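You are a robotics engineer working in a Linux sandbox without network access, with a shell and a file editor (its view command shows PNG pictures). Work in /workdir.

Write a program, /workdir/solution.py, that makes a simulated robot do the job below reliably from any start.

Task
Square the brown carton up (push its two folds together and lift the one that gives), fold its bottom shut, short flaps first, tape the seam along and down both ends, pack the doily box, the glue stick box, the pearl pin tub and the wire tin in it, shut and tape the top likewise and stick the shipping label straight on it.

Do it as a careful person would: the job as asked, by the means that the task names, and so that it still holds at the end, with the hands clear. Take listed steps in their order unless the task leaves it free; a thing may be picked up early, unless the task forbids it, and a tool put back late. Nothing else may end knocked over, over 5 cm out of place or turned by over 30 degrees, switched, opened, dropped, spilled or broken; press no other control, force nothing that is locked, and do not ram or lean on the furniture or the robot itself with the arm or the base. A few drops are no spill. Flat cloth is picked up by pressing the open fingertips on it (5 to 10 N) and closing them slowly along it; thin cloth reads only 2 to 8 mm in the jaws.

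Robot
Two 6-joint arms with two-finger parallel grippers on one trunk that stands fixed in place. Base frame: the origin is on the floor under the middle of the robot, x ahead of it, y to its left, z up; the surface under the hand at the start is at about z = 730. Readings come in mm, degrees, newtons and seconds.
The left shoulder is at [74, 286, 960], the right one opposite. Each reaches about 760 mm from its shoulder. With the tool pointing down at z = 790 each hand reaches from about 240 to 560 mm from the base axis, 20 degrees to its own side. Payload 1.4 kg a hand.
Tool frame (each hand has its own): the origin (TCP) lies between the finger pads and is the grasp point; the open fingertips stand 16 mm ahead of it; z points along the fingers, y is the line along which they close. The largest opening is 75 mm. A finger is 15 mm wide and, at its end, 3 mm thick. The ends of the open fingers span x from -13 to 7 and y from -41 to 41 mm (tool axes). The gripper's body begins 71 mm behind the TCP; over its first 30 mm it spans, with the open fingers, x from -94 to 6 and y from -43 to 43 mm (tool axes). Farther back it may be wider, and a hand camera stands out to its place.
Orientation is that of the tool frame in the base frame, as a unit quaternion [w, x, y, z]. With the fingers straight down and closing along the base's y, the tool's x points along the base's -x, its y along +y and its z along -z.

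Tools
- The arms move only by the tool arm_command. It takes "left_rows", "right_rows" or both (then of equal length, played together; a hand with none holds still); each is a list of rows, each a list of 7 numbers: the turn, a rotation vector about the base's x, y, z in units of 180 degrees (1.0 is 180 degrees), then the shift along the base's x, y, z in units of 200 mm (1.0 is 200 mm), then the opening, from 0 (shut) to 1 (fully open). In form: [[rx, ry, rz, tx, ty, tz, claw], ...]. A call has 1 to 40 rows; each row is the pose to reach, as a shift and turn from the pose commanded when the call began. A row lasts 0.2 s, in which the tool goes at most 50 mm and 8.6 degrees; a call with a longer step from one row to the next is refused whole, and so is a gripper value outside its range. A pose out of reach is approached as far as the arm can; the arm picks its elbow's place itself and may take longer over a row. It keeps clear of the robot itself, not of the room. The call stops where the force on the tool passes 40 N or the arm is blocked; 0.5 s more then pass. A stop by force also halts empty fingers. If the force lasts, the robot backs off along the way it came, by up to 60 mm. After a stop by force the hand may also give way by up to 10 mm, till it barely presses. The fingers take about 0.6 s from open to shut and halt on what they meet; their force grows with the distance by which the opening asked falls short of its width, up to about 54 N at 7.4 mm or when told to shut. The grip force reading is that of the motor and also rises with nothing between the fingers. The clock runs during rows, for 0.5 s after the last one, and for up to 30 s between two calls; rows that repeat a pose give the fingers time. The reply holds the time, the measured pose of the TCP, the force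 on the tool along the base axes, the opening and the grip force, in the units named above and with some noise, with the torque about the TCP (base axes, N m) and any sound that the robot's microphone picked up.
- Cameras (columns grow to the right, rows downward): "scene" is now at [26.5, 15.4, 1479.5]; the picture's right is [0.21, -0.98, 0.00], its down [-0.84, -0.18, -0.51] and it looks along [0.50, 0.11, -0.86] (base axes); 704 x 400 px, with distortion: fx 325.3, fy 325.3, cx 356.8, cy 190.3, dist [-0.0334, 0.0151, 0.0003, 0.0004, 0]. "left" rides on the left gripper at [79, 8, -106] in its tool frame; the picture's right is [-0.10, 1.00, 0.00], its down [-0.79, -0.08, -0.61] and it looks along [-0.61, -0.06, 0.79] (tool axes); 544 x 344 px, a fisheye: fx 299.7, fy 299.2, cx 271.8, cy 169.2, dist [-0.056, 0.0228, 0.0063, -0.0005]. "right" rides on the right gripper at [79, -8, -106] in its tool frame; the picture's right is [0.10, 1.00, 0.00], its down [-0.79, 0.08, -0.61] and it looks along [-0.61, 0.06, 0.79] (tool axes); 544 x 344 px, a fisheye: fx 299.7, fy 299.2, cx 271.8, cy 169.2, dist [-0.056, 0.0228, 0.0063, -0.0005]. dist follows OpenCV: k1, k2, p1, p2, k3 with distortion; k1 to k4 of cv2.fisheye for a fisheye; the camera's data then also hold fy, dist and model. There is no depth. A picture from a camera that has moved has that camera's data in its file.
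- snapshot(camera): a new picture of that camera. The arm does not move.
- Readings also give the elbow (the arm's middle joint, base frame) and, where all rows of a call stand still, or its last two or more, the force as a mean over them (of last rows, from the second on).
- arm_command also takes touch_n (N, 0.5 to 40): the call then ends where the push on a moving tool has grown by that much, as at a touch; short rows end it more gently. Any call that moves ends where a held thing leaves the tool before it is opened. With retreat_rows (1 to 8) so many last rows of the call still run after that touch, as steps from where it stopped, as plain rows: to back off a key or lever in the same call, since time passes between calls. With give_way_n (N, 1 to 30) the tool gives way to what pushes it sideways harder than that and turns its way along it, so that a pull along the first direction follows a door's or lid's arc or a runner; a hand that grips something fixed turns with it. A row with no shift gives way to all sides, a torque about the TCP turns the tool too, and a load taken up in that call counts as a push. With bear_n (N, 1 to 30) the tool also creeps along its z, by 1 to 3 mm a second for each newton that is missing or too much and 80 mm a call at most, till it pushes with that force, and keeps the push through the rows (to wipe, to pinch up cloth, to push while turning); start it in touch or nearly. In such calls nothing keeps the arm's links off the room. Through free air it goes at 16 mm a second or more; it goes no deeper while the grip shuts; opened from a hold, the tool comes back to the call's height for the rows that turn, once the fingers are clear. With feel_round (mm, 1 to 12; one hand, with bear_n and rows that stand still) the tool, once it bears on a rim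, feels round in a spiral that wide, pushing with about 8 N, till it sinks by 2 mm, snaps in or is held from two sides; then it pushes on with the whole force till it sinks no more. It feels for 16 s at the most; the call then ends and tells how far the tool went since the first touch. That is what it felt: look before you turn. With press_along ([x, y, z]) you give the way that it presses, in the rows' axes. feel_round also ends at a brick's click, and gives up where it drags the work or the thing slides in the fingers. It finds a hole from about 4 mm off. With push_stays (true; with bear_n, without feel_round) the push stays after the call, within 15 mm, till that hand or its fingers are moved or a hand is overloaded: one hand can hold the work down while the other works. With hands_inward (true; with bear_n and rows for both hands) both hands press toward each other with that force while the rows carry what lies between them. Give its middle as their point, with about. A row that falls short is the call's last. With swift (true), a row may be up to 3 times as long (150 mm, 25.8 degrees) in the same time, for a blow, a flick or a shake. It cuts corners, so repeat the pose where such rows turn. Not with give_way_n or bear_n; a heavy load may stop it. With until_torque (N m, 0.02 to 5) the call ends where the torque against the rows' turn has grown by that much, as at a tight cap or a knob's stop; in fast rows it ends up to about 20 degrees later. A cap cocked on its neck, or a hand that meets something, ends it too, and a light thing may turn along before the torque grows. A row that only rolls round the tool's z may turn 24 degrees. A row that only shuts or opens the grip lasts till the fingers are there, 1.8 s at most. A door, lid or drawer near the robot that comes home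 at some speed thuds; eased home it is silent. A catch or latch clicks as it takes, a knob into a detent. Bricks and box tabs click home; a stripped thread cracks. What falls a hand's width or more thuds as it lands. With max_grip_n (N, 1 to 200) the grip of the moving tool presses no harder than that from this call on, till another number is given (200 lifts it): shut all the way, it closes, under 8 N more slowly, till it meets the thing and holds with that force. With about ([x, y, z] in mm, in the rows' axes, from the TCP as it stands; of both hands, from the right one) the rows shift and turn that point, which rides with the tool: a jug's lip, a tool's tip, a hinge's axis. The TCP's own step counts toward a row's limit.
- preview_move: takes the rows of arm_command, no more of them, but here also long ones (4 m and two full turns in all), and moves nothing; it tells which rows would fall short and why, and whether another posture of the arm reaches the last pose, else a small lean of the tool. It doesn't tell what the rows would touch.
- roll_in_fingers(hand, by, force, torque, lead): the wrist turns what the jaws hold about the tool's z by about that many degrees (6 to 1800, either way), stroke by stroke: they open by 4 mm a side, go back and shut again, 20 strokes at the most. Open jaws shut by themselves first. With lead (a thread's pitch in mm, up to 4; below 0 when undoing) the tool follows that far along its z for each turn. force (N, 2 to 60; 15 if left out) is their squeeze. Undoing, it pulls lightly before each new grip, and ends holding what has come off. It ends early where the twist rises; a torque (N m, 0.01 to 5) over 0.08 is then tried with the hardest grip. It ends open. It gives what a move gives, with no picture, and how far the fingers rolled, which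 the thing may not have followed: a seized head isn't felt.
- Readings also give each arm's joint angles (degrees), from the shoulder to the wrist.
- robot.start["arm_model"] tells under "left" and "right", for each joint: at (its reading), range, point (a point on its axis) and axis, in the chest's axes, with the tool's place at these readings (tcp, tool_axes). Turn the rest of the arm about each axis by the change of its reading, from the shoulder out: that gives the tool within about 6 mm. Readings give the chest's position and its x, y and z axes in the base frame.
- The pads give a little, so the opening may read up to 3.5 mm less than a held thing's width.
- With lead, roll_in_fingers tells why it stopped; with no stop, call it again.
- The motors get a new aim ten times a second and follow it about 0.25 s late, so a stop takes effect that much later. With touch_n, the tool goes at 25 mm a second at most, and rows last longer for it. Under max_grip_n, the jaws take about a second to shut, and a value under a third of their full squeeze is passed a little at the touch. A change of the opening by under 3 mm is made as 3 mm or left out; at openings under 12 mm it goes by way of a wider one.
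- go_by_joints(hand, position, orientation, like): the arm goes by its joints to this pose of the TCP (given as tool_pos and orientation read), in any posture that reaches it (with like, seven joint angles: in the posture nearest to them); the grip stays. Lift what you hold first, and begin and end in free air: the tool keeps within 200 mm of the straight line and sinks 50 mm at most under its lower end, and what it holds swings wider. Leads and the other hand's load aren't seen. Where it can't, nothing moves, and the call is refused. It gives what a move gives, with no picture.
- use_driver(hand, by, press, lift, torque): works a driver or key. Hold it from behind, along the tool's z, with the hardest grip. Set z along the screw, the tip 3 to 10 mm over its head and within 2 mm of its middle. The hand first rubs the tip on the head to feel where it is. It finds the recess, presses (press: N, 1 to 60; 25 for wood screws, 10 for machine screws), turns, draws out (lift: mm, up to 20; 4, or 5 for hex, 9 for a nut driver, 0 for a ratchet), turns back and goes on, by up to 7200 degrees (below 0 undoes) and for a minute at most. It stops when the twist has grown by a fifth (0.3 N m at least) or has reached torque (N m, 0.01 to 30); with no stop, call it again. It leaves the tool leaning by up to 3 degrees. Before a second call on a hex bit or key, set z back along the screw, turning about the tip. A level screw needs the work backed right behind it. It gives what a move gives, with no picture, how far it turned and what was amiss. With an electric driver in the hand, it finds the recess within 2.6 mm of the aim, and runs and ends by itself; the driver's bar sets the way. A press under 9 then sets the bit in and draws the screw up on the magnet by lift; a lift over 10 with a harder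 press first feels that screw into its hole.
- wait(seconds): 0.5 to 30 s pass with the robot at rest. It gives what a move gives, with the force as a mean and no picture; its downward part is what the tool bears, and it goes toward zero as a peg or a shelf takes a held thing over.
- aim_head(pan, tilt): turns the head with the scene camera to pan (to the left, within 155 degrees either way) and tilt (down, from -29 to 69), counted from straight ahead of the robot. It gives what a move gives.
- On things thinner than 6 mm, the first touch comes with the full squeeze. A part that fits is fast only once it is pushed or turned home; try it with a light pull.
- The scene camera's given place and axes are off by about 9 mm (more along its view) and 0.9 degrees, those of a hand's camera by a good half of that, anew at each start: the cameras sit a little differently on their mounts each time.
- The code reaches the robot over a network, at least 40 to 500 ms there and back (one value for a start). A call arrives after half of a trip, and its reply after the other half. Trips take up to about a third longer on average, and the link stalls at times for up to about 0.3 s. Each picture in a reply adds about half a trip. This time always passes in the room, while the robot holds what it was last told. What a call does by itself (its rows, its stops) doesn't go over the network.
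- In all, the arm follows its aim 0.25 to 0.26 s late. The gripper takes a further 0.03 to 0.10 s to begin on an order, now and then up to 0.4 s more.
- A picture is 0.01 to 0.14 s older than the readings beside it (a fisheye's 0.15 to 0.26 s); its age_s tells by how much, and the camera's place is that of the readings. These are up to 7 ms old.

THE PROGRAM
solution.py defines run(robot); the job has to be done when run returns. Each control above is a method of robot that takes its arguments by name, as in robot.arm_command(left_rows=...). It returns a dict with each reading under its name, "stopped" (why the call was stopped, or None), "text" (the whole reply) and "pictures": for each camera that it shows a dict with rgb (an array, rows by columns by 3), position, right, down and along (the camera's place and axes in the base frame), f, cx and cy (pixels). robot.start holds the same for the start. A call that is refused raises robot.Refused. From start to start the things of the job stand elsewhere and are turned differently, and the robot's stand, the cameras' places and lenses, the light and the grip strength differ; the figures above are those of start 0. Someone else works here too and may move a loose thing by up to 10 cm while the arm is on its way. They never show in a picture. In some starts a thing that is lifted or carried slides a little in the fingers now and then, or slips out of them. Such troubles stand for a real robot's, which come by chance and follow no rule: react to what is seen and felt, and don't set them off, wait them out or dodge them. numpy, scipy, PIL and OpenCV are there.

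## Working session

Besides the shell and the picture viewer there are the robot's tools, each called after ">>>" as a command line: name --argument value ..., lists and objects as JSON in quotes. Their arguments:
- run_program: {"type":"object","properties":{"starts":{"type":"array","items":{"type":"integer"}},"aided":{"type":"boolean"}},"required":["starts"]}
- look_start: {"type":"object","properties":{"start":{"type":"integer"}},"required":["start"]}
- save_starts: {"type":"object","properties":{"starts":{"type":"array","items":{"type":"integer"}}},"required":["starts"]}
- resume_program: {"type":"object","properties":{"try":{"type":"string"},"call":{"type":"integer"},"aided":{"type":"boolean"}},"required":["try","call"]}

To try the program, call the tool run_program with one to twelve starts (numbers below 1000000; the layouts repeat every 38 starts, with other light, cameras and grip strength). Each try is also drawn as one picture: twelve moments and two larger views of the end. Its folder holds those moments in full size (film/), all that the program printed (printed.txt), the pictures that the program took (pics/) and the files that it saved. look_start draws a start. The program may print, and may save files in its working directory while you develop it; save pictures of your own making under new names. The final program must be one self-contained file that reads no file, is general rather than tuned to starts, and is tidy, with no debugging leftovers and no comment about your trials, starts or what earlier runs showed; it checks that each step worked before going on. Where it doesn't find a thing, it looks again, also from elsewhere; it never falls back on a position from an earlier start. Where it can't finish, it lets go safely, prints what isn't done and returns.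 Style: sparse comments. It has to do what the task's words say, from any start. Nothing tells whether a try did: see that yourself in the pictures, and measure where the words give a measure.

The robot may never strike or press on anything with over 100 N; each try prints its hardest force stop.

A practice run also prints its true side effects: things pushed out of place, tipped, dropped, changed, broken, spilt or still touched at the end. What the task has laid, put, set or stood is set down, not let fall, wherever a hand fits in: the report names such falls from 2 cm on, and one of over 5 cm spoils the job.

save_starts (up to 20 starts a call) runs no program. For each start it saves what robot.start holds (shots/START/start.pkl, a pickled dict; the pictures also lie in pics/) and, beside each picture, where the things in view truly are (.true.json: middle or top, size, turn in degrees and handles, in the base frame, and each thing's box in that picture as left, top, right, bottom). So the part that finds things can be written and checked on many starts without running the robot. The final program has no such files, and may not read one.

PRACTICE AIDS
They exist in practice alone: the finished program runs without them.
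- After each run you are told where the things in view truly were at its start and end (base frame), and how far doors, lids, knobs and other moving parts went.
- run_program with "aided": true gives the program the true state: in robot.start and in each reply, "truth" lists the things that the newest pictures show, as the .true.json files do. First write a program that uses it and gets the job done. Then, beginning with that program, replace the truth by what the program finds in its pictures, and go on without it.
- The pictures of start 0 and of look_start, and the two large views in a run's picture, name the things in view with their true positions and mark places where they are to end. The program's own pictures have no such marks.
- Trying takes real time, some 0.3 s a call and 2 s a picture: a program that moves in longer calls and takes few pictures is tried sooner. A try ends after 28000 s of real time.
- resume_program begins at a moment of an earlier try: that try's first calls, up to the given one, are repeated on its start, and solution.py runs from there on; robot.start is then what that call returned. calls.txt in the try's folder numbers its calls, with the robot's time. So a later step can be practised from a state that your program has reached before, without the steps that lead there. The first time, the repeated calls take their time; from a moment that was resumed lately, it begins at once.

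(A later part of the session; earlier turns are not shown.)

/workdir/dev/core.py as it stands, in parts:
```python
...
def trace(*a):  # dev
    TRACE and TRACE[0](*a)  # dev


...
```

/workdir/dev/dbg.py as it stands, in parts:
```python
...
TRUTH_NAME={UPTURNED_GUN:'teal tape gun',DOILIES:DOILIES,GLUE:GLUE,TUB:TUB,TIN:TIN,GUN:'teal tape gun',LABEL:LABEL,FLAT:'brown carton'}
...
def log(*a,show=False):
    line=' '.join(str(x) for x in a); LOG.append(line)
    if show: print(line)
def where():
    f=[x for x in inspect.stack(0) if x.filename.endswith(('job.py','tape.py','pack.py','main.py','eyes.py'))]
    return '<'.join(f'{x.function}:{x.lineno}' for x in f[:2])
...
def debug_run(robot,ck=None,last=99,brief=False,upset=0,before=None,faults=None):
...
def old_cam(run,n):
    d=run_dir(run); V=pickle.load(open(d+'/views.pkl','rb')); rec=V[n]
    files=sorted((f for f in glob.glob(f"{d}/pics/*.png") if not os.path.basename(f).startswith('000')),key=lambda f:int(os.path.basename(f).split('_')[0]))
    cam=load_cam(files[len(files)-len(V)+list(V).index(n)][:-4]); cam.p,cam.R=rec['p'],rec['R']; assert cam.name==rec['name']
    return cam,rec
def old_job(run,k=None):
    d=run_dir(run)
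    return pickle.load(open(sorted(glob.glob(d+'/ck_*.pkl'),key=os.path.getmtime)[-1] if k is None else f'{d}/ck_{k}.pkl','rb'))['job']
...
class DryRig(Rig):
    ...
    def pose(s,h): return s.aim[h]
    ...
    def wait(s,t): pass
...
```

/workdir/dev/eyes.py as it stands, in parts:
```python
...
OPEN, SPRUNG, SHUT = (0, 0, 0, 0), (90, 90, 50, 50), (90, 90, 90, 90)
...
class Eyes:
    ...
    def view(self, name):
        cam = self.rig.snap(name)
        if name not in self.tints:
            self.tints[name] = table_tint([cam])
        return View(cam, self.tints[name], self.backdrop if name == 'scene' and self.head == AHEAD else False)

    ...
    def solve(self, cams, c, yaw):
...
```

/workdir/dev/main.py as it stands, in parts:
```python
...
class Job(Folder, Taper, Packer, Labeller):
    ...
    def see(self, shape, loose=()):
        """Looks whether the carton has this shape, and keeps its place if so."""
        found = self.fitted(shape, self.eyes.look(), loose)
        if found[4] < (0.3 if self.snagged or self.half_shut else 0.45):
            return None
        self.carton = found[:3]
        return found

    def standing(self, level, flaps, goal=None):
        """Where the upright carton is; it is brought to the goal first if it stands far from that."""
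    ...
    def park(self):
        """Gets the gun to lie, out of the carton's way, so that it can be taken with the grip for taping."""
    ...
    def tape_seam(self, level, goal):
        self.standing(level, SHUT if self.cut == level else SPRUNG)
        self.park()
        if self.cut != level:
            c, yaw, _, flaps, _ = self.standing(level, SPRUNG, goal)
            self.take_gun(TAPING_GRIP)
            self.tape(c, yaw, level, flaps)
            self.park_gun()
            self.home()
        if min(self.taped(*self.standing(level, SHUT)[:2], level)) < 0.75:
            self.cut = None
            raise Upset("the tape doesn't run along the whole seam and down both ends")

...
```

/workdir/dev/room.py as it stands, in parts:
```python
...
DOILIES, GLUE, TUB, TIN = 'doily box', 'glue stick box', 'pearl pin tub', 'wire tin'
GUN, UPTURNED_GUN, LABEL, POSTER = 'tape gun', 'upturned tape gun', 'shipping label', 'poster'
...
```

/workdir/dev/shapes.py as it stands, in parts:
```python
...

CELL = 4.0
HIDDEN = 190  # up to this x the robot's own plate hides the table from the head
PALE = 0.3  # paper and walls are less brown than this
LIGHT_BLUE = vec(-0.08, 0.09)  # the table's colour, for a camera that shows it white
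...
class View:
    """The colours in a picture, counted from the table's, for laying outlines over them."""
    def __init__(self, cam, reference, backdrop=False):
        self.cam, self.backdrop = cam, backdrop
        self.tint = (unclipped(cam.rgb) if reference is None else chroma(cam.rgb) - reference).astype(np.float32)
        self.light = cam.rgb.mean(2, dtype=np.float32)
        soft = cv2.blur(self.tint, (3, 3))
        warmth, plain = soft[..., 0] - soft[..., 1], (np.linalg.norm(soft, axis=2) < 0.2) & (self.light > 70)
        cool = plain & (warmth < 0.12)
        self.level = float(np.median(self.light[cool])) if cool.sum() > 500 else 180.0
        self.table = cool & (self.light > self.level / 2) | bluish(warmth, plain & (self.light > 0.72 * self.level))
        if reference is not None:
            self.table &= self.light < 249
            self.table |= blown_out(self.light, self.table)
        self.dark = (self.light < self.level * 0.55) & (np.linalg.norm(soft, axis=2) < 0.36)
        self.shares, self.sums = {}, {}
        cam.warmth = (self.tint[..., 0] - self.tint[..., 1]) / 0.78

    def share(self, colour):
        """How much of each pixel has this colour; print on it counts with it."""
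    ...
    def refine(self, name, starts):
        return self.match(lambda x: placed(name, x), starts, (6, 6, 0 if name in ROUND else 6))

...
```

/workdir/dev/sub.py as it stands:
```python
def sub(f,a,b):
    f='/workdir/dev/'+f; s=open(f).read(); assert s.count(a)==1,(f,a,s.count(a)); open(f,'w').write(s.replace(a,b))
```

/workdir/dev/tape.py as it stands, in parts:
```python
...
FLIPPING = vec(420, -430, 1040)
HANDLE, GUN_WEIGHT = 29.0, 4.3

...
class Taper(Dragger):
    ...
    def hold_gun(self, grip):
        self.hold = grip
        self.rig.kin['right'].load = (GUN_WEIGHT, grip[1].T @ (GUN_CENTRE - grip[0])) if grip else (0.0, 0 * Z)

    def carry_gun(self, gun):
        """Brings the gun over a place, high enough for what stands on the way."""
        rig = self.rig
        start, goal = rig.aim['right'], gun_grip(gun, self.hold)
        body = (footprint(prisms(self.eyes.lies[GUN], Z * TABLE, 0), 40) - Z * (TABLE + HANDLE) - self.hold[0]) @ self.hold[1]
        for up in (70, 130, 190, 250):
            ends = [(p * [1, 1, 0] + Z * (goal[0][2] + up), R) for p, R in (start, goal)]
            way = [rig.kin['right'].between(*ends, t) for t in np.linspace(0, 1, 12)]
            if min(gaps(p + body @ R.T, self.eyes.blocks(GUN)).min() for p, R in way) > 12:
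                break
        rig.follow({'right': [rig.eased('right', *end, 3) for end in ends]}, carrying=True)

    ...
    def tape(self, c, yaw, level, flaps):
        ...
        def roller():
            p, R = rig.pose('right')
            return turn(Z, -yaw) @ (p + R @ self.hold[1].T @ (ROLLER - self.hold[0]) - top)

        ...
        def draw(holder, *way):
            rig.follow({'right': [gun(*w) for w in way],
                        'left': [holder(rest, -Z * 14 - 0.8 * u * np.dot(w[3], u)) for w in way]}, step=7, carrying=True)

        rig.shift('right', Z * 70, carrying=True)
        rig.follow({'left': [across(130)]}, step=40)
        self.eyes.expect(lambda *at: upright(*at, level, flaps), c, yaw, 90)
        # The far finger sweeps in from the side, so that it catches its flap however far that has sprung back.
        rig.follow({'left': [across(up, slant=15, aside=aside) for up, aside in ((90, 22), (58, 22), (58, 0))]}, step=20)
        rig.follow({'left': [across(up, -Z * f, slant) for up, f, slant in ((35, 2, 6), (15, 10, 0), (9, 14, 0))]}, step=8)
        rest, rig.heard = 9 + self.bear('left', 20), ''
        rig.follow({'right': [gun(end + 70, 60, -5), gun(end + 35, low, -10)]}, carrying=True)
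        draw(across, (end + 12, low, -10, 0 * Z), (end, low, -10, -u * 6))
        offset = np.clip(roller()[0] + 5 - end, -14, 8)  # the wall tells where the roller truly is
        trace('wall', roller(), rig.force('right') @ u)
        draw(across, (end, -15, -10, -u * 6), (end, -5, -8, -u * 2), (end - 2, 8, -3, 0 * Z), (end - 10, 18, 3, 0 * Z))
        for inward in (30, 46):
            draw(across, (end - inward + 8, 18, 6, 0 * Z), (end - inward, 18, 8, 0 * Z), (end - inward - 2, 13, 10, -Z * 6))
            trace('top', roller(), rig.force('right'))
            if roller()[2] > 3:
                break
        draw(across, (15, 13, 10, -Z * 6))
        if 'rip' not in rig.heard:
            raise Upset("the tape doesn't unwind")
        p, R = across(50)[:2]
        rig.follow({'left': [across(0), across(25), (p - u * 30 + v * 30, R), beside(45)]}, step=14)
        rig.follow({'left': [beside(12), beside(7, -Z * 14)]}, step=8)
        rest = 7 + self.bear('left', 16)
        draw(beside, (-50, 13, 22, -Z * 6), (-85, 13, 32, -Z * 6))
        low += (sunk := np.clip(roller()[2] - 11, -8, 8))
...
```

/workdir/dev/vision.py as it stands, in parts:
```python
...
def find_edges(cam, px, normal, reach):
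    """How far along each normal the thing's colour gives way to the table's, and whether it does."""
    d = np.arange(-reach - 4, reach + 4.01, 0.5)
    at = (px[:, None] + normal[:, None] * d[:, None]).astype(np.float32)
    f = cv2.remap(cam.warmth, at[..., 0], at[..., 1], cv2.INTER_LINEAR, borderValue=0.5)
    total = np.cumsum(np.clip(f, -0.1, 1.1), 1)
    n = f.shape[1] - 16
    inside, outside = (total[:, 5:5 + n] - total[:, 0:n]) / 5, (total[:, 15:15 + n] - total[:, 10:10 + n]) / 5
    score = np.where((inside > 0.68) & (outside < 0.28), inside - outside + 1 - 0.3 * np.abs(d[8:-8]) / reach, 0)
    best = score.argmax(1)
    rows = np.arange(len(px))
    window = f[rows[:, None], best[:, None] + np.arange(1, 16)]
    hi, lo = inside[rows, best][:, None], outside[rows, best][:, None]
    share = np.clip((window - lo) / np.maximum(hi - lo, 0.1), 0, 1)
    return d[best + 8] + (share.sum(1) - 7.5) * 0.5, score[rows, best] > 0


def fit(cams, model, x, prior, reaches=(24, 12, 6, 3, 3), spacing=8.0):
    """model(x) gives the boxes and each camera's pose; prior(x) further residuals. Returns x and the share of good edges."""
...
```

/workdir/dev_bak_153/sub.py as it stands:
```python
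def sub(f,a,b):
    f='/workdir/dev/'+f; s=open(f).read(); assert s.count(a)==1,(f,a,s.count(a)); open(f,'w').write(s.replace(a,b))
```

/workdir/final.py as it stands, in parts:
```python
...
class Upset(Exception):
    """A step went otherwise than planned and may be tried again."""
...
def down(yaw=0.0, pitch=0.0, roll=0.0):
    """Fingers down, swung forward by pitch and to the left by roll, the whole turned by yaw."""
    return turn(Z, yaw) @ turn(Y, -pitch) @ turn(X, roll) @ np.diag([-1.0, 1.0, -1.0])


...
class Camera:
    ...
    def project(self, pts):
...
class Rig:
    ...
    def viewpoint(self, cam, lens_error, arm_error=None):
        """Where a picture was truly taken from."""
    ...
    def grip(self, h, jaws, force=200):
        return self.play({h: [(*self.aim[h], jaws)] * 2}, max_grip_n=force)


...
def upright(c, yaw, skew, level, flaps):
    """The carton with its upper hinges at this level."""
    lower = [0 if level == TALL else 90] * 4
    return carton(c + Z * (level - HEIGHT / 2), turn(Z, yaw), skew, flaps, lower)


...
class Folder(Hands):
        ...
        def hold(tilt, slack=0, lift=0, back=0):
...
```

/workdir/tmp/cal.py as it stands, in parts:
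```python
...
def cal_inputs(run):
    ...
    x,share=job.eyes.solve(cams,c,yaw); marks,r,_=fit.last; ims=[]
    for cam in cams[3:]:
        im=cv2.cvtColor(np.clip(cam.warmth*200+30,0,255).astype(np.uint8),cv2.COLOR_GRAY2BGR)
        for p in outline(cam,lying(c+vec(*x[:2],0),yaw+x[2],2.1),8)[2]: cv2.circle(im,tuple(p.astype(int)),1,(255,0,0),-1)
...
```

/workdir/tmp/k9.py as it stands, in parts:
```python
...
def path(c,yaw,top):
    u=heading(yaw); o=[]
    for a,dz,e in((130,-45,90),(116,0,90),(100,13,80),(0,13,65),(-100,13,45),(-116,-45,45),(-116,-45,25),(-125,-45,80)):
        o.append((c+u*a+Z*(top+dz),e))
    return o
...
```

```bash
cd /workdir/dev; python3 - <<'E'
from sub import sub
sub('shapes.py',"""        cam.warmth = (self.tint[..., 0] - self.tint[..., 1]) / 0.78
""","""        cam.warmth = cam.card = (self.tint[..., 0] - self.tint[..., 1]) / 0.78
        if reference is None:  # card that is nearly blown out still lacks a little blue
            red, _, blue = cv2.GaussianBlur(cam.rgb.astype(np.float32), (3, 3), 0.7).transpose(2, 0, 1)
            cam.card = np.where(red > 249, np.clip((red - blue - 2) / FAINT, 0, 1), cam.warmth)
""")
sub('shapes.py',"CELL = 4.0\n","CELL = 4.0\nFAINT = 14\n")
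sub('vision.py',"f = cv2.remap(cam.warmth,","f = cv2.remap(cam.card,")
E
cat > ../tmp/cal2.py <<'E'
from cal import *
import shapes
for run in sys.argv[1:]:
  for faint in (1e9,40,24,14,8):
    shapes.FAINT=faint
    job,cams,(c,yaw),V=cal_inputs(run); rig=job.rig
    if faint>1e8:
        for cam in cams: cam.card=cam.warmth
    try: x,share=job.eyes.solve(cams,c,yaw)
    except Upset: print('upset'); continue
    marks,r,_=fit.last; k=0; good={}
    for m in marks: good[m[0].name]=good.get(m[0].name,0)+int((np.abs(r[k:k+len(m[1])])<1.5).sum()); k+=len(m[1])
    o=[]
    for n,rec in V.items():
        if rec['where'].startswith('view:36<confirm') or 'confirm' in rec['where']:
            cam=old_cam(run,n)[0]; cam.p,cam.R=rig.viewpoint(cam,rig.lens_error[cam.name]); view=View(cam,job.eyes.tints[cam.name]); p=rec['hands'][cam.name][0]
            name=min((TUB,TIN,GUN,DOILIES,GLUE),key=lambda k:np.linalg.norm(rec['truth'][TRUTH_NAME[k]]['centre'][:2]-p[:2]) if TRUTH_NAME[k] in rec['truth'] else 1e9)
            t=rec['truth'].get(TRUTH_NAME[name])
            if t and cam.name=='right' and len(o)<5: o.append(f"{name[:4]} {(view.refine(name,[vec(*t['centre'][:2],t['yaw'])])[:2]-t['centre'][:2]).round()}")
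    T=V[max(n for n in V if n<60)]['truth']['brown carton']['centre']
    print(run,faint,f'{share:.2f}',good,'carton err',(c+vec(*x[:2],0)-T)[:2],'R',rig.kin['right'].error[:9],*o)
E
cd ../tmp; python3 cal2.py 153_7028 140_4058 140_4062 139_1036 139_2065
```

```text
153_7028 1000000000.0 0.53 {'scene': 373, 'left': 654, 'right': 8} carton err [-4.2  6. ] R [-0.7  0.6  1.5  7.5  1.8  2.1 -3.6 -6.7 -3.3] pear [94. -2.] pear [114.  -7.] pear [237.   0.] pear [239.   6.] pear [ 92. -48.]
153_7028 40 0.64 {'scene': 373, 'left': 654, 'right': 105} carton err [-2.9  3.5] R [ 0.3 -0.3 -0.4 -2.  -1.3  1.3 -2.9  3.4  1.7] pear [ 3. 11.] pear [ 3. 12.] pear [ 3. 16.] pear [ 3. 16.] pear [ 3. 14.]
153_7028 24 0.66 {'scene': 373, 'left': 654, 'right': 151} carton err [-3.   3.5] R [ 0.3 -0.3 -0.5 -1.9 -1.4  1.3 -2.5  3.3  1.5] pear [ 4. 11.] pear [ 4. 12.] pear [ 4. 16.] pear [ 3. 16.] pear [ 3. 14.]
153_7028 14 0.68 {'scene': 370, 'left': 648, 'right': 171} carton err [-3.1  4. ] R [ 0.1 -0.3 -0.5 -2.1 -1.7  1.3 -3.7  1.9  1.6] pear [ 4. 10.] pear [ 4. 10.] pear [ 4. 14.] pear [ 4. 14.] pear [ 3. 12.]
153_7028 8 0.70 {'scene': 373, 'left': 654, 'right': 205} carton err [-3.2  4.3] R [ 0.  -0.3 -0.4 -2.3 -1.8  1.3 -5.1  0.9  1.6] pear [3. 9.] pear [3. 9.] pear [ 4. 13.] pear [ 3. 12.] pear [ 3. 11.]
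140_4058 1000000000.0 0.83 {'scene': 418, 'left': 706, 'right': 531} carton err [1.5 3. ] R [-0.5 -0.3  0.8  2.5 -1.6  1.2 15.7  1.3  1.8] wire [4. 4.] tape [-2.  0.] tape [2. 4.] wire [4. 4.] wire [4. 4.]
140_4058 40 0.83 {'scene': 418, 'left': 706, 'right': 538} carton err [1.5 3. ] R [-0.5 -0.4  0.9  2.4 -1.6  1.1 15.5  1.4  0.8] wire [5. 4.] tape [-3.  0.] tape [1. 2.] wire [5. 4.] wire [4. 4.]
140_4058 24 0.83 {'scene': 412, 'left': 697, 'right': 542} carton err [1.5 3. ] R [-0.5 -0.4  0.9  2.4 -1.6  1.1 15.3  1.5  0.4] wire [5. 4.] tape [-1.  1.] tape [1. 4.] wire [5. 4.] wire [4. 4.]
140_4058 14 0.83 {'scene': 418, 'left': 706, 'right': 546} carton err [1.5 3. ] R [-0.5 -0.4  0.9  2.4 -1.5  1.1 15.2  1.5 -0. ] wire [5. 4.] tape [-1.  1.] tape [1. 4.] wire [5. 4.] wire [4. 4.]
140_4058 8 0.83 {'scene': 418, 'left': 706, 'right': 547} carton err [1.5 3. ] R [-0.5 -0.5  0.9  2.4 -1.5  1.1 15.2  1.5 -0.2] wire [5. 4.] tape [-0.  1.] tape [1. 4.] wire [5. 4.] wire [5. 4.]
140_4062 1000000000.0 0.89 {'scene': 402, 'left': 581, 'right': 495} carton err [ 7.2 -4.1] R [ 0.  -0.1  0.4 -0.4  2.6  0.5  7.   1.8  3.3] pear [ 8. -5.] wire [ 6. -6.] tape [18. -0.] tape [ 5. -6.] wire [ 5. -4.]
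140_4062 40 0.89 {'scene': 407, 'left': 569, 'right': 494} carton err [ 8.1 -3.2] R [ 0.  -0.1  0.4 -0.4  2.6  0.5  7.7  2.6  3.3] pear [ 8. -4.] wire [ 7. -5.] tape [17.  0.] tape [ 5. -5.] wire [ 6. -4.]
140_4062 24 0.89 {'scene': 396, 'left': 581, 'right': 496} carton err [ 7.3 -2.7] R [ 0.1 -0.1  0.4 -0.4  2.6  0.5  7.2  3.1  3.3] pear [ 8. -4.] wire [ 6. -5.] tape [15. -0.] tape [ 4. -4.] wire [ 5. -3.]
140_4062 14 0.88 {'scene': 382, 'left': 581, 'right': 495} carton err [ 7. -2.] R [ 0.1 -0.1  0.4 -0.4  2.6  0.5  7.   3.6  3.3] pear [ 7. -3.] wire [ 6. -4.] tape [13. -0.] tape [ 4. -4.] wire [ 5. -2.]
140_4062 8 0.87 {'scene': 367, 'left': 582, 'right': 496} carton err [ 6.4 -1.6] R [ 0.1 -0.1  0.4 -0.4  2.6  0.5  6.5  3.8  3.3] pear [ 7. -3.] wire [ 5. -4.] tape [12.  0.] tape [ 4. -4.] wire [ 4. -2.]Traceback (most recent call last):
  File "/workdir/tmp/cal2.py", line 20, in <module>
    T=V[max(n for n in V if n<60)]['truth']['brown carton']['centre']
      ~~~~~~~~~~~~~~~~~~~~~~~~~~~~~~~~~~~~~^^^^^^^^^^^^^^^^
KeyError: 'brown carton'
```

```bash
cd /workdir/tmp; sed -i 's/(1e9,40,24,14,8)/(8,6,4)/' cal2.py; sed -i "s/T=V\[max(n for n in V if n<60)\]/T=V[min(V)]/" cal2.py;  python3 cal2.py 153_7028 139_1036 139_2065; sed -i 's/(8,6,4)/(1e9,)/' cal2.py; python3 cal2.py 139_1036 139_2065
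```

```text
153_7028 8 0.70 {'scene': 373, 'left': 654, 'right': 205} carton err [-3.2  4.3] R [ 0.  -0.3 -0.4 -2.3 -1.8  1.3 -5.1  0.9  1.6] pear [3. 9.] pear [3. 9.] pear [ 4. 13.] pear [ 3. 12.] pear [ 3. 11.]
153_7028 6 0.70 {'scene': 373, 'left': 654, 'right': 207} carton err [-3.2  4.2] R [ 0.  -0.3 -0.4 -2.3 -1.8  1.3 -4.9  1.   1.5] pear [3. 9.] pear [3. 9.] pear [ 4. 13.] pear [ 3. 12.] pear [ 3. 11.]
153_7028 4 0.71 {'scene': 373, 'left': 654, 'right': 218} carton err [-3.2  4.3] R [ 0.  -0.3 -0.3 -2.5 -1.7  1.2 -5.9  1.   1.6] pear [3. 8.] pear [3. 9.] pear [ 3. 12.] pear [ 2. 12.] pear [ 2. 10.]
139_1036 8 0.88 {'scene': 453, 'left': 699, 'right': 612} carton err [-4.8 -3.8] R [  0.2  -0.1   0.2  -2.5   0.3  -0.4 -11.5  -4.4   5.5] pear [-3. -4.] wire [-2. -4.] tape [10. -0.] tape [-4. -5.] wire [-5. -5.]
139_1036 6 0.88 {'scene': 454, 'left': 703, 'right': 612} carton err [-5.3 -3.9] R [  0.2  -0.1   0.2  -2.5   0.3  -0.4 -12.   -4.6   5.5] pear [-3. -5.] wire [-3. -4.] tape [ 9. -1.] tape [-5. -5.] wire [-6. -5.]
139_1036 4 0.88 {'scene': 453, 'left': 699, 'right': 612} carton err [-5.8 -3.9] R [  0.2  -0.1   0.2  -2.5   0.3  -0.4 -12.4  -4.5   5.5] pear [-4. -5.] wire [-4. -4.] tape [10.  0.] tape [-6. -5.] wire [-6. -5.]
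139_2065 8 0.89 {'scene': 417, 'left': 750, 'right': 639} carton err [-3.4  1.5] R [ 0.2  0.   0.7 -0.7  0.2 -1.8  0.9  1.5  5.6] pear [-3.  2.] wire [-1.  2.] tape [-6.  0.] tape [-2.  1.] wire [-2.  1.]
139_2065 6 0.89 {'scene': 415, 'left': 750, 'right': 639} carton err [-3.7  1.5] R [ 0.2  0.   0.7 -0.7  0.2 -1.8  0.6  1.5  5.6] pear [-4.  2.] wire [-1.  2.] tape [-6.  0.] tape [-2.  1.] wire [-3.  1.]
139_2065 4 0.89 {'scene': 411, 'left': 750, 'right': 639} carton err [-4.   1.7] R [ 0.2  0.   0.7 -0.7  0.2 -1.8  0.4  1.6  5.6] pear [-4.  2.] wire [-2.  2.] tape [-6.  0.] tape [-2.  1.] wire [-3.  2.]
139_1036 1000000000.0 0.88 {'scene': 420, 'left': 706, 'right': 610} carton err [ 3.2 -1.5] R [ 0.1 -0.1  0.1 -2.5  0.3 -0.4 -4.  -1.5  5.4] pear [ 5. -2.] wire [ 6. -1.] tape [10. -1.] tape [ 4. -3.] wire [ 3. -2.]
139_2065 1000000000.0 0.89 {'scene': 422, 'left': 750, 'right': 639} carton err [1.1 1.1] R [ 0.2  0.   0.7 -0.7  0.2 -1.8  5.2  1.1  5.5] pear [2. 3.] wire [5. 3.] tape [1. 0.] tape [4. 1.] wire [3. 1.]
```

```bash
cd /workdir/dev; python3 - <<'E'
from sub import sub
sub('shapes.py',"if reference is None:  # card","if reference is None and cam.name in HANDS:  # card")
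sub('shapes.py',"/ FAINT,","/ 8,")
sub('shapes.py',"FAINT = 14\n","")
E
sed -i 's/cam.warmth\*200/cam.card*200/; s/for cam in cams\[3:\]:/for cam in cams[11:]:/' ../tmp/cal.py; python3 ../tmp/cal.py 153_7028 | head -3
```

```text
{'scene': array([-0.1,  0.1], dtype=float32), 'left': array([-0.1,  0.1], dtype=float32), 'right': None}
0.7015945330296127 [-19.    1.4   0.2  -0.8   1.2  -8.1  -1.   -0.1  -0.8   1.5   2.1  -9.7  -0.1   0.2   0.1  -0.4  -1.4   1.   -0.   -0.1   0.1  -1.6  -0.2   0.1   6.8  -2.1   0.1  21.3   0.5  -0.7  -0.7  -0.4  -0.6
   0.   -0.3  -0.4  -2.3  -1.8   1.3  -5.1   0.9   1.6   0.1  -0.1  -0.3]
```

View /workdir/tmp/a.png

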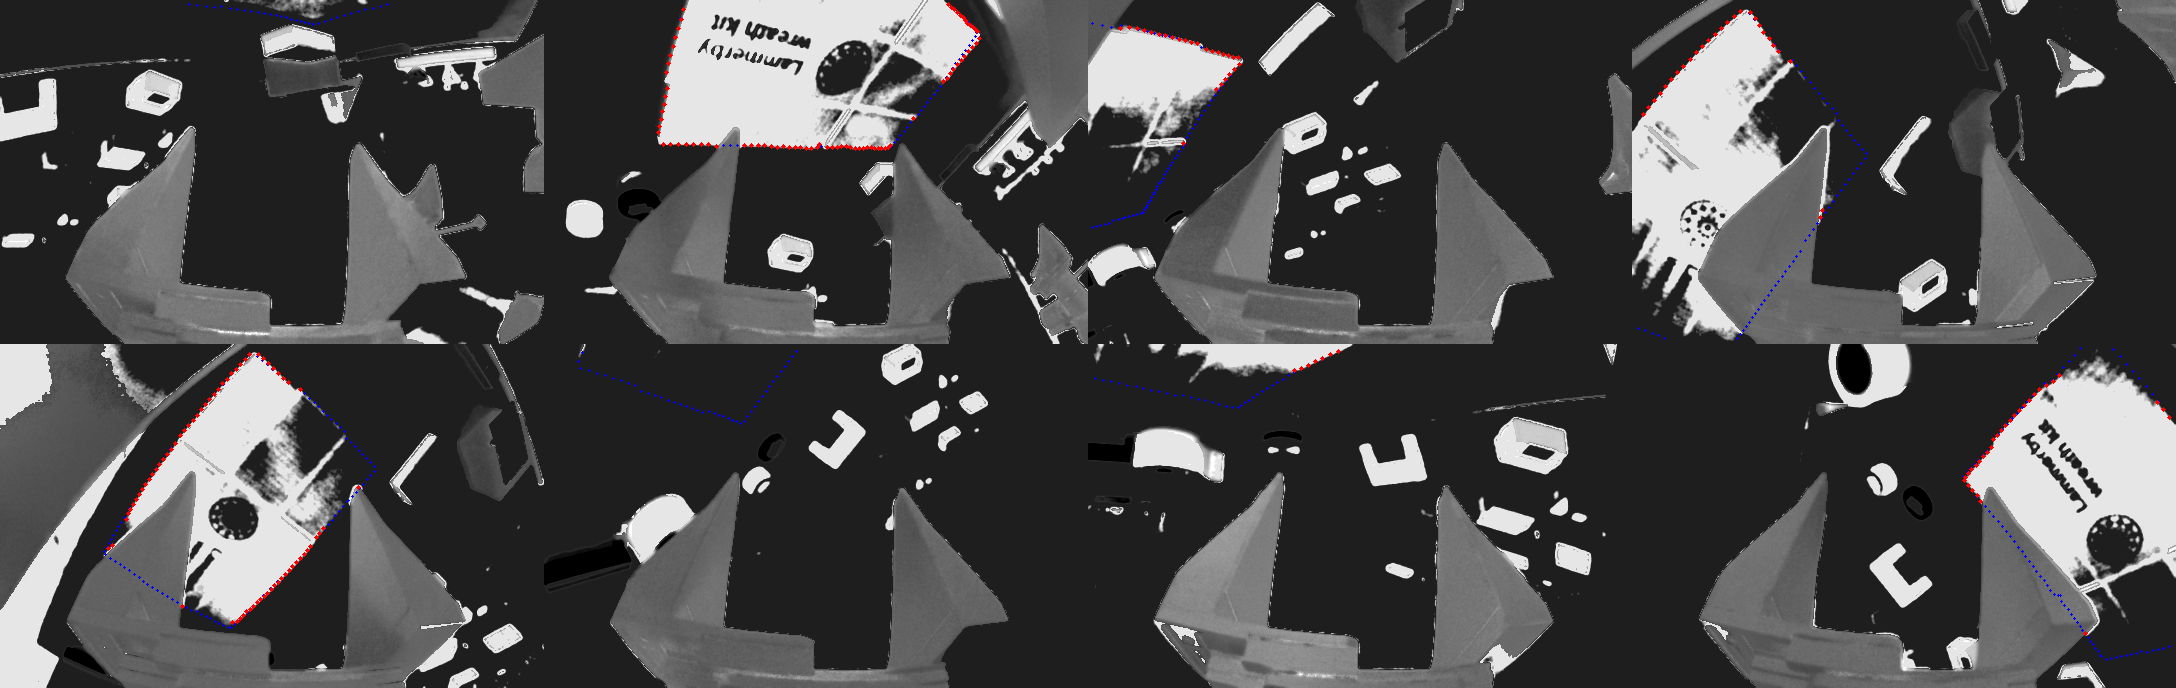

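```bash
cd /workdir/runs; grep -E "^  ~ top" 1[2345]?_start*/log.txt | sed 's/[][]/ /g' | awk '{print $6, $4, $5, $1}' | sort -n | head -12; grep -E "^  ~ top" 1[2345]?_start*/log.txt | wc -l; grep -E "^  ~ wall" 1[2345]?_start*/log.txt | sed 's/[][]/ /g' | awk '{print $4, $5, $6, $7, $1}' | sort -n | sed -n '1,3p;$p'; cd ../dev; sed -n 1,135p job.py
```

```text
-6.8 97.5 -23.5 153_start7027/log.txt:
-1.8 94.6 -22.2 153_start7027/log.txt:
3.4 70.5 -8.9 135_start4047/log.txt:
3.6 75.4 -8.9 153_start7033/log.txt:
3.7 70.6 -9.3 150_start7004/log.txt:
3.7 70.8 -9.7 150_start7004/log.txt:
3.7 71.9 -9.8 126_start4001/log.txt:
4.1 69.6 -9.6 133_start4039/log.txt:
4.2 72.3 -9.1 132_start4026/log.txt:
4.2 74.3 -7.8 153_start7033/log.txt:
4.4 69.2 -7.7 135_start4047/log.txt:
4.4 70.6 -6.4 140_start4057/log.txt:
224
100.8 -1.6 -41.8 8.823071728019789 132_start4033/log.txt:
100.9 -0.3 -42.3 7.934842872918493 133_start4037/log.txt:
101.5 -1.9 -51.7 8.846059384736838 132_start4028/log.txt:
108.9 -0.8 -54.3 5.735309801734266 150_start7011/log.txt:
from eyes import *

SIDE = {'left': -1, 'right': 1}
SQUARING = vec(380, -20, TABLE), -88.0
# Where the carton stands for its bottom, halfway through its turn, for packing and for its top.
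BENCH, HALFWAY, PACKING, FINISH = (vec(x, y, TABLE) for x, y in ((405, -56), (436, -30), (355, 0), (436, -52)))
YAW = -45.0
DRAG_JAWS = 24


def fold_poses(c, yaw, gap):
    """Fingertips at the flat carton's two folds."""
    u = heading(yaw)
    return {'left': (c - u * (LENGTH / 2 + 11 + gap), down(yaw + 90, 0, -35)),
            'right': (c + u * (LENGTH / 2 + WIDTH + 11 + gap), down(yaw + 90, 0, 30))}


def clamp_poses(middle, yaw, swing, gap):
    """Fingertips on the end walls: the hands' poses and the tips' places."""
    u = heading(yaw)
    T = turn(u, swing)
    R = {'left': T @ turn(u, -50) @ down(yaw + 90, 0, -30), 'right': T @ down(yaw, -8)}
    tip = {h: middle + u * SIDE[h] * (LENGTH / 2 + BOARD + gap) for h in HANDS}
    return {h: (tip[h] - R[h] @ corner, R[h], tip[h]) for h, corner in (('left', vec(0, -3, 16)), ('right', vec(7, 0, 16)))}


def under(poses, height):
    """Prisms under those parts of the hands that come lower than this."""
    balls = hand_balls(10)
    return np.array([(x, y, 0, 2 * r, 2 * r, r, 99) for p, R, *_ in poses
                     for (x, y, z), r in zip(p + balls[:, :3] @ R.T, balls[:, 3]) if z - r < TABLE + height + 8]).reshape(-1, 7)


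def squaring_zone(c, yaw, height):
    return np.vstack([prisms(FLAT, c, yaw), under([(p + Z * 16, R) for p, R in fold_poses(c, yaw, 24).values()], height)])


def turning_zone():
    v = heading(YAW + 90)
    return np.vstack([prisms(FOOT, c, YAW) for c in (BENCH, HALFWAY + v * 5, HALFWAY - v * 40, PACKING, FINISH)])


class Hands:
    def __init__(self, rig, eyes):
        self.rig, self.eyes, self.home = rig, eyes, rig.home

    def press(self, h, p, R, force, at=None):
        return self.rig.kin[h].pressing(p, R, force, at)

    def touch_down(self, h, depth=45):
        """Lowers a hand until it touches; returns the TCP's place there."""
        p, R = self.rig.aim[h]
        self.rig.feel(h, [(p - Z * depth, R)], 6, 30, 4)
        return self.rig.pose(h)[0]

    def bear(self, h, force):
        """Raises or lowers a hand that rests on something till it presses about so hard; returns by how much."""
        total = 0.0
        for _ in range(6):
            self.rig.wait(0.5)
            step = float(np.clip((self.rig.force(h)[2] - force) / 3.5, -3, 4))
            if abs(step) < 0.8:
                break
            self.rig.shift(h, Z * step)
            total += step
        return total

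    def arrive(self, goals, height=55):
        self.rig.follow({h: [(*self.rig.eased(h, p + Z * height, R), jaws), (p + Z * 25, R), (p, R)]
                         for h, (p, R, jaws) in goals.items()})


class Dragger(Hands):
    def fits(self, h, poses, jaws, blocks):
        """How well a hand can take these poses among these prisms; not at all if below 0."""
        margin = min(self.rig.kin[h].margin(*pose) for pose in poses) - 4
        if margin < 0:
            return margin
        room = min(clearance(*pose, jaws, blocks) for pose in poses) - 3
        return room if room < 0 else min(margin, 14) + 2 * min(room, 12)

    def drag_plan(self, name, top, good, blocks):
        """The shortest way to draw a thing, with fingertips on this point of it, to a place for which good(c, yaw) holds."""
        eyes = self.eyes
        c, yaw = eyes.places[name]
        body = footprint(prisms(eyes.lies[name], c, yaw), 30)
        tight = min(gaps(body, blocks).min(), 10) - 3
        inside = room_in(eyes.extent)

        def fit(h, R, way):
            return self.fits(h, [(top + by - R[:, 2] * 16, R) for by in way], DRAG_JAWS, blocks)

        postures = [(abs(pitch) + 2 * abs(roll) + abs(way) / 4 + np.linalg.norm(top - self.rig.kin[h].base) / 10, h,
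                     down(bearing(top - self.rig.kin[h].base) + way, pitch, roll))
                    for h, way, pitch, roll in product(HANDS, range(-90, 91, 30), (-35, -20, 0, 20, 35, 50, 60), (-25, 0, 25))]
        postures = [(h, R) for _, h, R in sorted(postures, key=lambda k: k[0]) if fit(h, R, (0 * Z, Z * 30)) >= 0]
        for far, way in product(range(60, 341, 40), range(0, 360, 20)):
            path = np.outer(np.linspace(0, far, far // 30 + 1), heading(way))
            if (inside[cells(top + path[-1])] > 45 and gaps(body + path[:, None], blocks).min() > tight
                    and good(c + path[-1], yaw) and good(c + path[-1] * (1 - 25 / far), yaw)):
                for h, R in postures:
                    if fit(h, R, path[::-1]) >= 0:
                        return h, R, top, path[-1]
        return None

    def drag(self, name, h, R, top, by):
        rig = self.rig
        p = top - R[:, 2] * 16
        rig.follow({h: [(*rig.eased(h, above(p, 200), R), 75), rig.eased(h, above(p, 80), R, 4)]}, step=40, spin=8)
        c = self.eyes.places[name][0]
        p = p + self.eyes.confirm(h, name, 0.4)[0] - c
        rig.move(h, p + Z * 28, R, DRAG_JAWS)
        rig.shift(h, rig.lag(h) * [1, 1, 0])
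        p = self.touch_down(h)
        rig.move(h, *self.press(h, p, R, -Z * 10))
        p[2] += self.bear(h, 10)
        pull = unit(by) * 5
        rig.follow({h: [self.press(h, p + by * t, R, pull * share - Z * 10) for t, share in ((0, 1), (0.5, 1), (1, 1), (1, 0))]}, step=10)
        rig.move(h, rig.pose(h)[0] + Z * 10, R)
        rig.rise(h, 90)


class Folder(Hands):
    snagged = half_shut = False

    def slide_flat(self, c, yaw, goal, goal_yaw):
        rig = self.rig
        R = {h: down((yaw + goal_yaw) / 4 + 45, 0, SIDE[h] * 20) for h in HANDS}
        along = {'left': -45, 'right': 185}
        u, v = axes(yaw)
        across = {h: float(np.clip((300 - (c + u * along[h])[0]) / v[0], 10, 90)) for h in HANDS}

        def spot(h, t):
            u, v = axes(yaw + (goal_yaw - yaw) * t)
            return c + (goal - c) * t + u * along[h] + v * across[h]
```

```bash
cd /workdir/dev; python3 - <<'E'
from sub import sub
sub('tape.py',"HANDLE, GUN_WEIGHT = 29.0, 4.3","HANDLE, HANDLE_END, GUN_WEIGHT = 29.0, -26.5, 4.3")
sub('tape.py','''    def carry_gun(self, gun):''','''    def slid(self):
        """How far the hand's camera shows the gun to have slid along its handle; the hold is corrected by that."""
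        view = self.eyes.view('right')
        (p, R), (at, grip) = self.rig.pose('right'), self.hold
        ahead = np.arange(6.0, 72)
        px = view.cam.project(p + (np.outer(ahead, X) + Z * (18 - at[2])) @ grip @ R.T)
        teal = map_coordinates(view.share('teal'), px.T[::-1], order=1, mode='nearest') > 0.5
        length = np.argmin(np.r_[teal, False])
        by = ahead[0] + length + at[0] - HANDLE_END
        trace('slid', by, length)
        if not length or abs(by) < 8:
            return 0.0
        self.hold_gun((at - X * by, grip))
        return by

    def carry_gun(self, gun):''')
sub('tape.py','''        draw(across, (end + 12, low, -10, 0 * Z), (end, low, -10, -u * 6))
''','''        if self.slid():
            raise Upset('the gun has slid in the fingers')
        draw(across, (end + 12, low, -10, 0 * Z), (end, low, -10, -u * 6))
        if self.slid():
            draw(across, (end, low, -10, -u * 6))
''')
sub('tape.py','''            if roller()[2] > 3:
                break
''','''            if roller()[2] > 1:
                break
            if self.slid():
                draw(across, (end, -5, -8, -u * 2), (end - 2, 8, -3, 0 * Z), (end - 10, 18, 3, 0 * Z))
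        else:
            raise Upset("the roller doesn't get onto the flaps")
''')
sub('main.py','''        self.standing(level, SHUT if self.cut == level else SPRUNG)
        self.park()
''','''        if self.cut == level and not self.see(lambda *at: upright(*at, level, SHUT)):
            self.cut = None
        self.standing(level, SHUT if self.cut == level else SPRUNG)
        self.park()
''')
E
cat > ../tmp/slidtest.py <<'E'
import sys; sys.path.insert(0,'/workdir/dev')
from dbg import *
job=old_job('153_7027',12)
for run,n in (('154_7027',466),('155_7027',466)):
    cam,rec=old_cam(run,n); view=View(cam,job.eyes.tints['right'])
    p,R,_=rec['hands']['right']; job.hold=(vec(-47,-17,2),down(180,-20))
    job.eyes.view=lambda h: view; job.rig.pose=lambda h:(p,R); TRACE[:]=[print]; job.slid()
E
python3 ../tmp/slidtest.py
cat > /workdir/solution.py <<'E'
import sys; sys.path.insert(0,'/workdir/dev')
from dbg import *
def run(robot):
    plain=Taper.slid; count=[0]
    def slid(s):
        count[0]+=1
        if count[0]==2:
            s.rig.grip('right',31); s.rig.wait(0.5); s.rig.grip('right',0)
        r=plain(s); log('SLID',r,s.hold[0],show=True); return r
    Taper.slid=slid
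    debug_run(robot,'153_7027/12',last=12)
E
```

```text
slid 7.5 22
slid 7.5 22
```

>>> resume_program --try "153_start7027" --call 463 --aided true

```text
start 7027: the program ran to its end; ended at 1121 s after 132 calls; force stops 0; side effects: none; picture: runs/156_start7027/film.png
truly, at the start (base frame, mm): brown carton middle [431.0, -73.0, 732.0], turned -81.0 degrees; doily box middle [439.0, 168.0, 746.0], turned -38.0 degrees; brown carton inside top [392.0, -79.0, 803.0], turned -81.0 degrees; glue stick box middle [353.0, 294.0, 741.0], turned 138.0 degrees; pearl pin tub middle [680.0, -191.0, 747.0], turned -45.0 degrees; wire tin middle [763.0, -317.0, 743.0], turned 114.0 degrees; shipping label middle [593.0, 283.0, 805.0], turned -83.0 degrees; brown carton back bottom flap middle [372.0, -224.0, 741.0], turned to 0.0 degrees (shut 90.0, open 0.0); brown carton back wall middle [452.0, -212.0, 741.0], turned to 178.0 degrees (shut 90.0, open 0.0); brown carton front bottom flap middle [351.0, -86.0, 732.0], turned to 0.0 degrees (shut 90.0, open 0.0); brown carton left bottom flap middle [350.0, -55.0, 738.0], turned to 0.0 degrees (shut 90.0, open 0.0); brown carton left wall middle [427.0, -44.0, 738.0], turned to 2.0 degrees (shut 90.0, open 0.0); brown carton back top flap middle [533.0, -199.0, 741.0], turned to 0.0 degrees (shut 90.0, open 0.0); brown carton front top flap middle [512.0, -61.0, 732.0], turned to 0.0 degrees (shut 90.0, open 0.0); brown carton left top flap middle [503.0, -32.0, 738.0], turned to 0.0 degrees (shut 90.0, open 0.0); teal tape gun middle [538.0, -452.0, 759.0], turned 23.0 degrees
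truly, at the end (base frame, mm): shipping label middle [593.0, 283.0, 805.0], turned -83.0 degrees; doily ruffle middle [238.0, 523.0, 769.0], turned -16.0 degrees; doily ruffle middle [320.0, 539.0, 769.0], turned 31.0 degrees; ribbon bow middle [426.0, 559.0, 762.0], turned 101.0 degrees; doily ruffle middle [221.0, 607.0, 769.0], turned -157.0 degrees; doily ruffle middle [304.0, 623.0, 769.0], turned -110.0 degrees; pick board middle [312.0, 581.0, 743.0], turned -79.0 degrees; doily ruffle middle [386.0, 639.0, 769.0], turned -63.0 degrees; teal tape gun middle [523.0, -445.0, 759.0], turned 56.0 degrees; brown carton back wall middle [388.0, -112.0, 777.0], turned to 92.7 degrees (shut 90.0, open 0.0); brown carton back top flap middle [414.0, -87.0, 823.0], turned to 90.1 degrees (shut 90.0, open 0.0); label feeder middle [618.0, 287.0, 767.0], turned -83.0 degrees; brown carton right top flap middle [482.0, -108.0, 818.0], turned to 91.1 degrees (shut 90.0, open 0.0)
truly, parts that move: brown carton back bottom flap turns from 90 (shut) to 0 (open) degrees: 0 at the start, -1.4 to 90.4 on the way, 90 at the end; brown carton back wall turns from 90 (shut) to 0 (open) degrees: 178 at the start, 45 to 178 on the way, 92.7 at the end; brown carton front bottom flap turns from 90 (shut) to 0 (open) degrees: 0 at the start, -0.1 to 90.5 on the way, 90 at the end; brown carton left bottom flap turns from 90 (shut) to 0 (open) degrees: 0 at the start, -4.9 to 97 on the way, 89.7 at the end; brown carton left wall turns from 90 (shut) to 0 (open) degrees: 2 at the start, 2 to 135 on the way, 87.3 at the end; brown carton back top flap turns from 90 (shut) to 0 (open) degrees: 0 at the start, -1.3 to 90.4 on the way, 90.1 at the end; brown carton front top flap turns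 from 90 (shut) to 0 (open) degrees: 0 at the start, -1.3 to 90.4 on the way, 90.3 at the end; brown carton left top flap turns from 90 (shut) to 0 (open) degrees: 0 at the start, -5.1 to 96.6 on the way, 90 at the end
== 12 taping the top call 463 t0 | c[487, -7, 777] y-46 t90 bbf=90 btf=53 fbf=90 ftf=50 lbf=90 ltf=89 lw=87 rbf=90 rtf=91 | doily -29,-16,23 y1 t0 | glue -18,41,18 y0 t0 | pearl -9,-12,56 y81 t0 | wire -63,-12,52 y84 t0
SLID 0.0 [-50.2 -17.    3. ]
SLID 48.26447364953116 [-98.5 -17.    3. ]
SLID 0.0 [-98.5 -17.    3. ]
SLID 0.0 [-98.5 -17.    3. ]
!! #497 Upset the roller doesn't get onto the flaps tape:212<tape_seam:193
SLID 0.0 [-49.8 -17.    2.9]
SLID 48.720898903711195 [-98.5 -17.    2.9]
@595 taped [1.0, 1.0, 1.0] 0.4s
== 13 sticking the label on call 595 t1121 | c[487, -8, 777] y-46 t90 bbf=90 btf=90 fbf=90 ftf=90 lbf=90 ltf=90 lw=87 rbf=90 rtf=91 | doily -30,-15,23 y1 t0 | glue -18,42,18 y0 t0 | pearl -10,-11,56 y81 t0 | wire -63,-11,52 y84 t0
```

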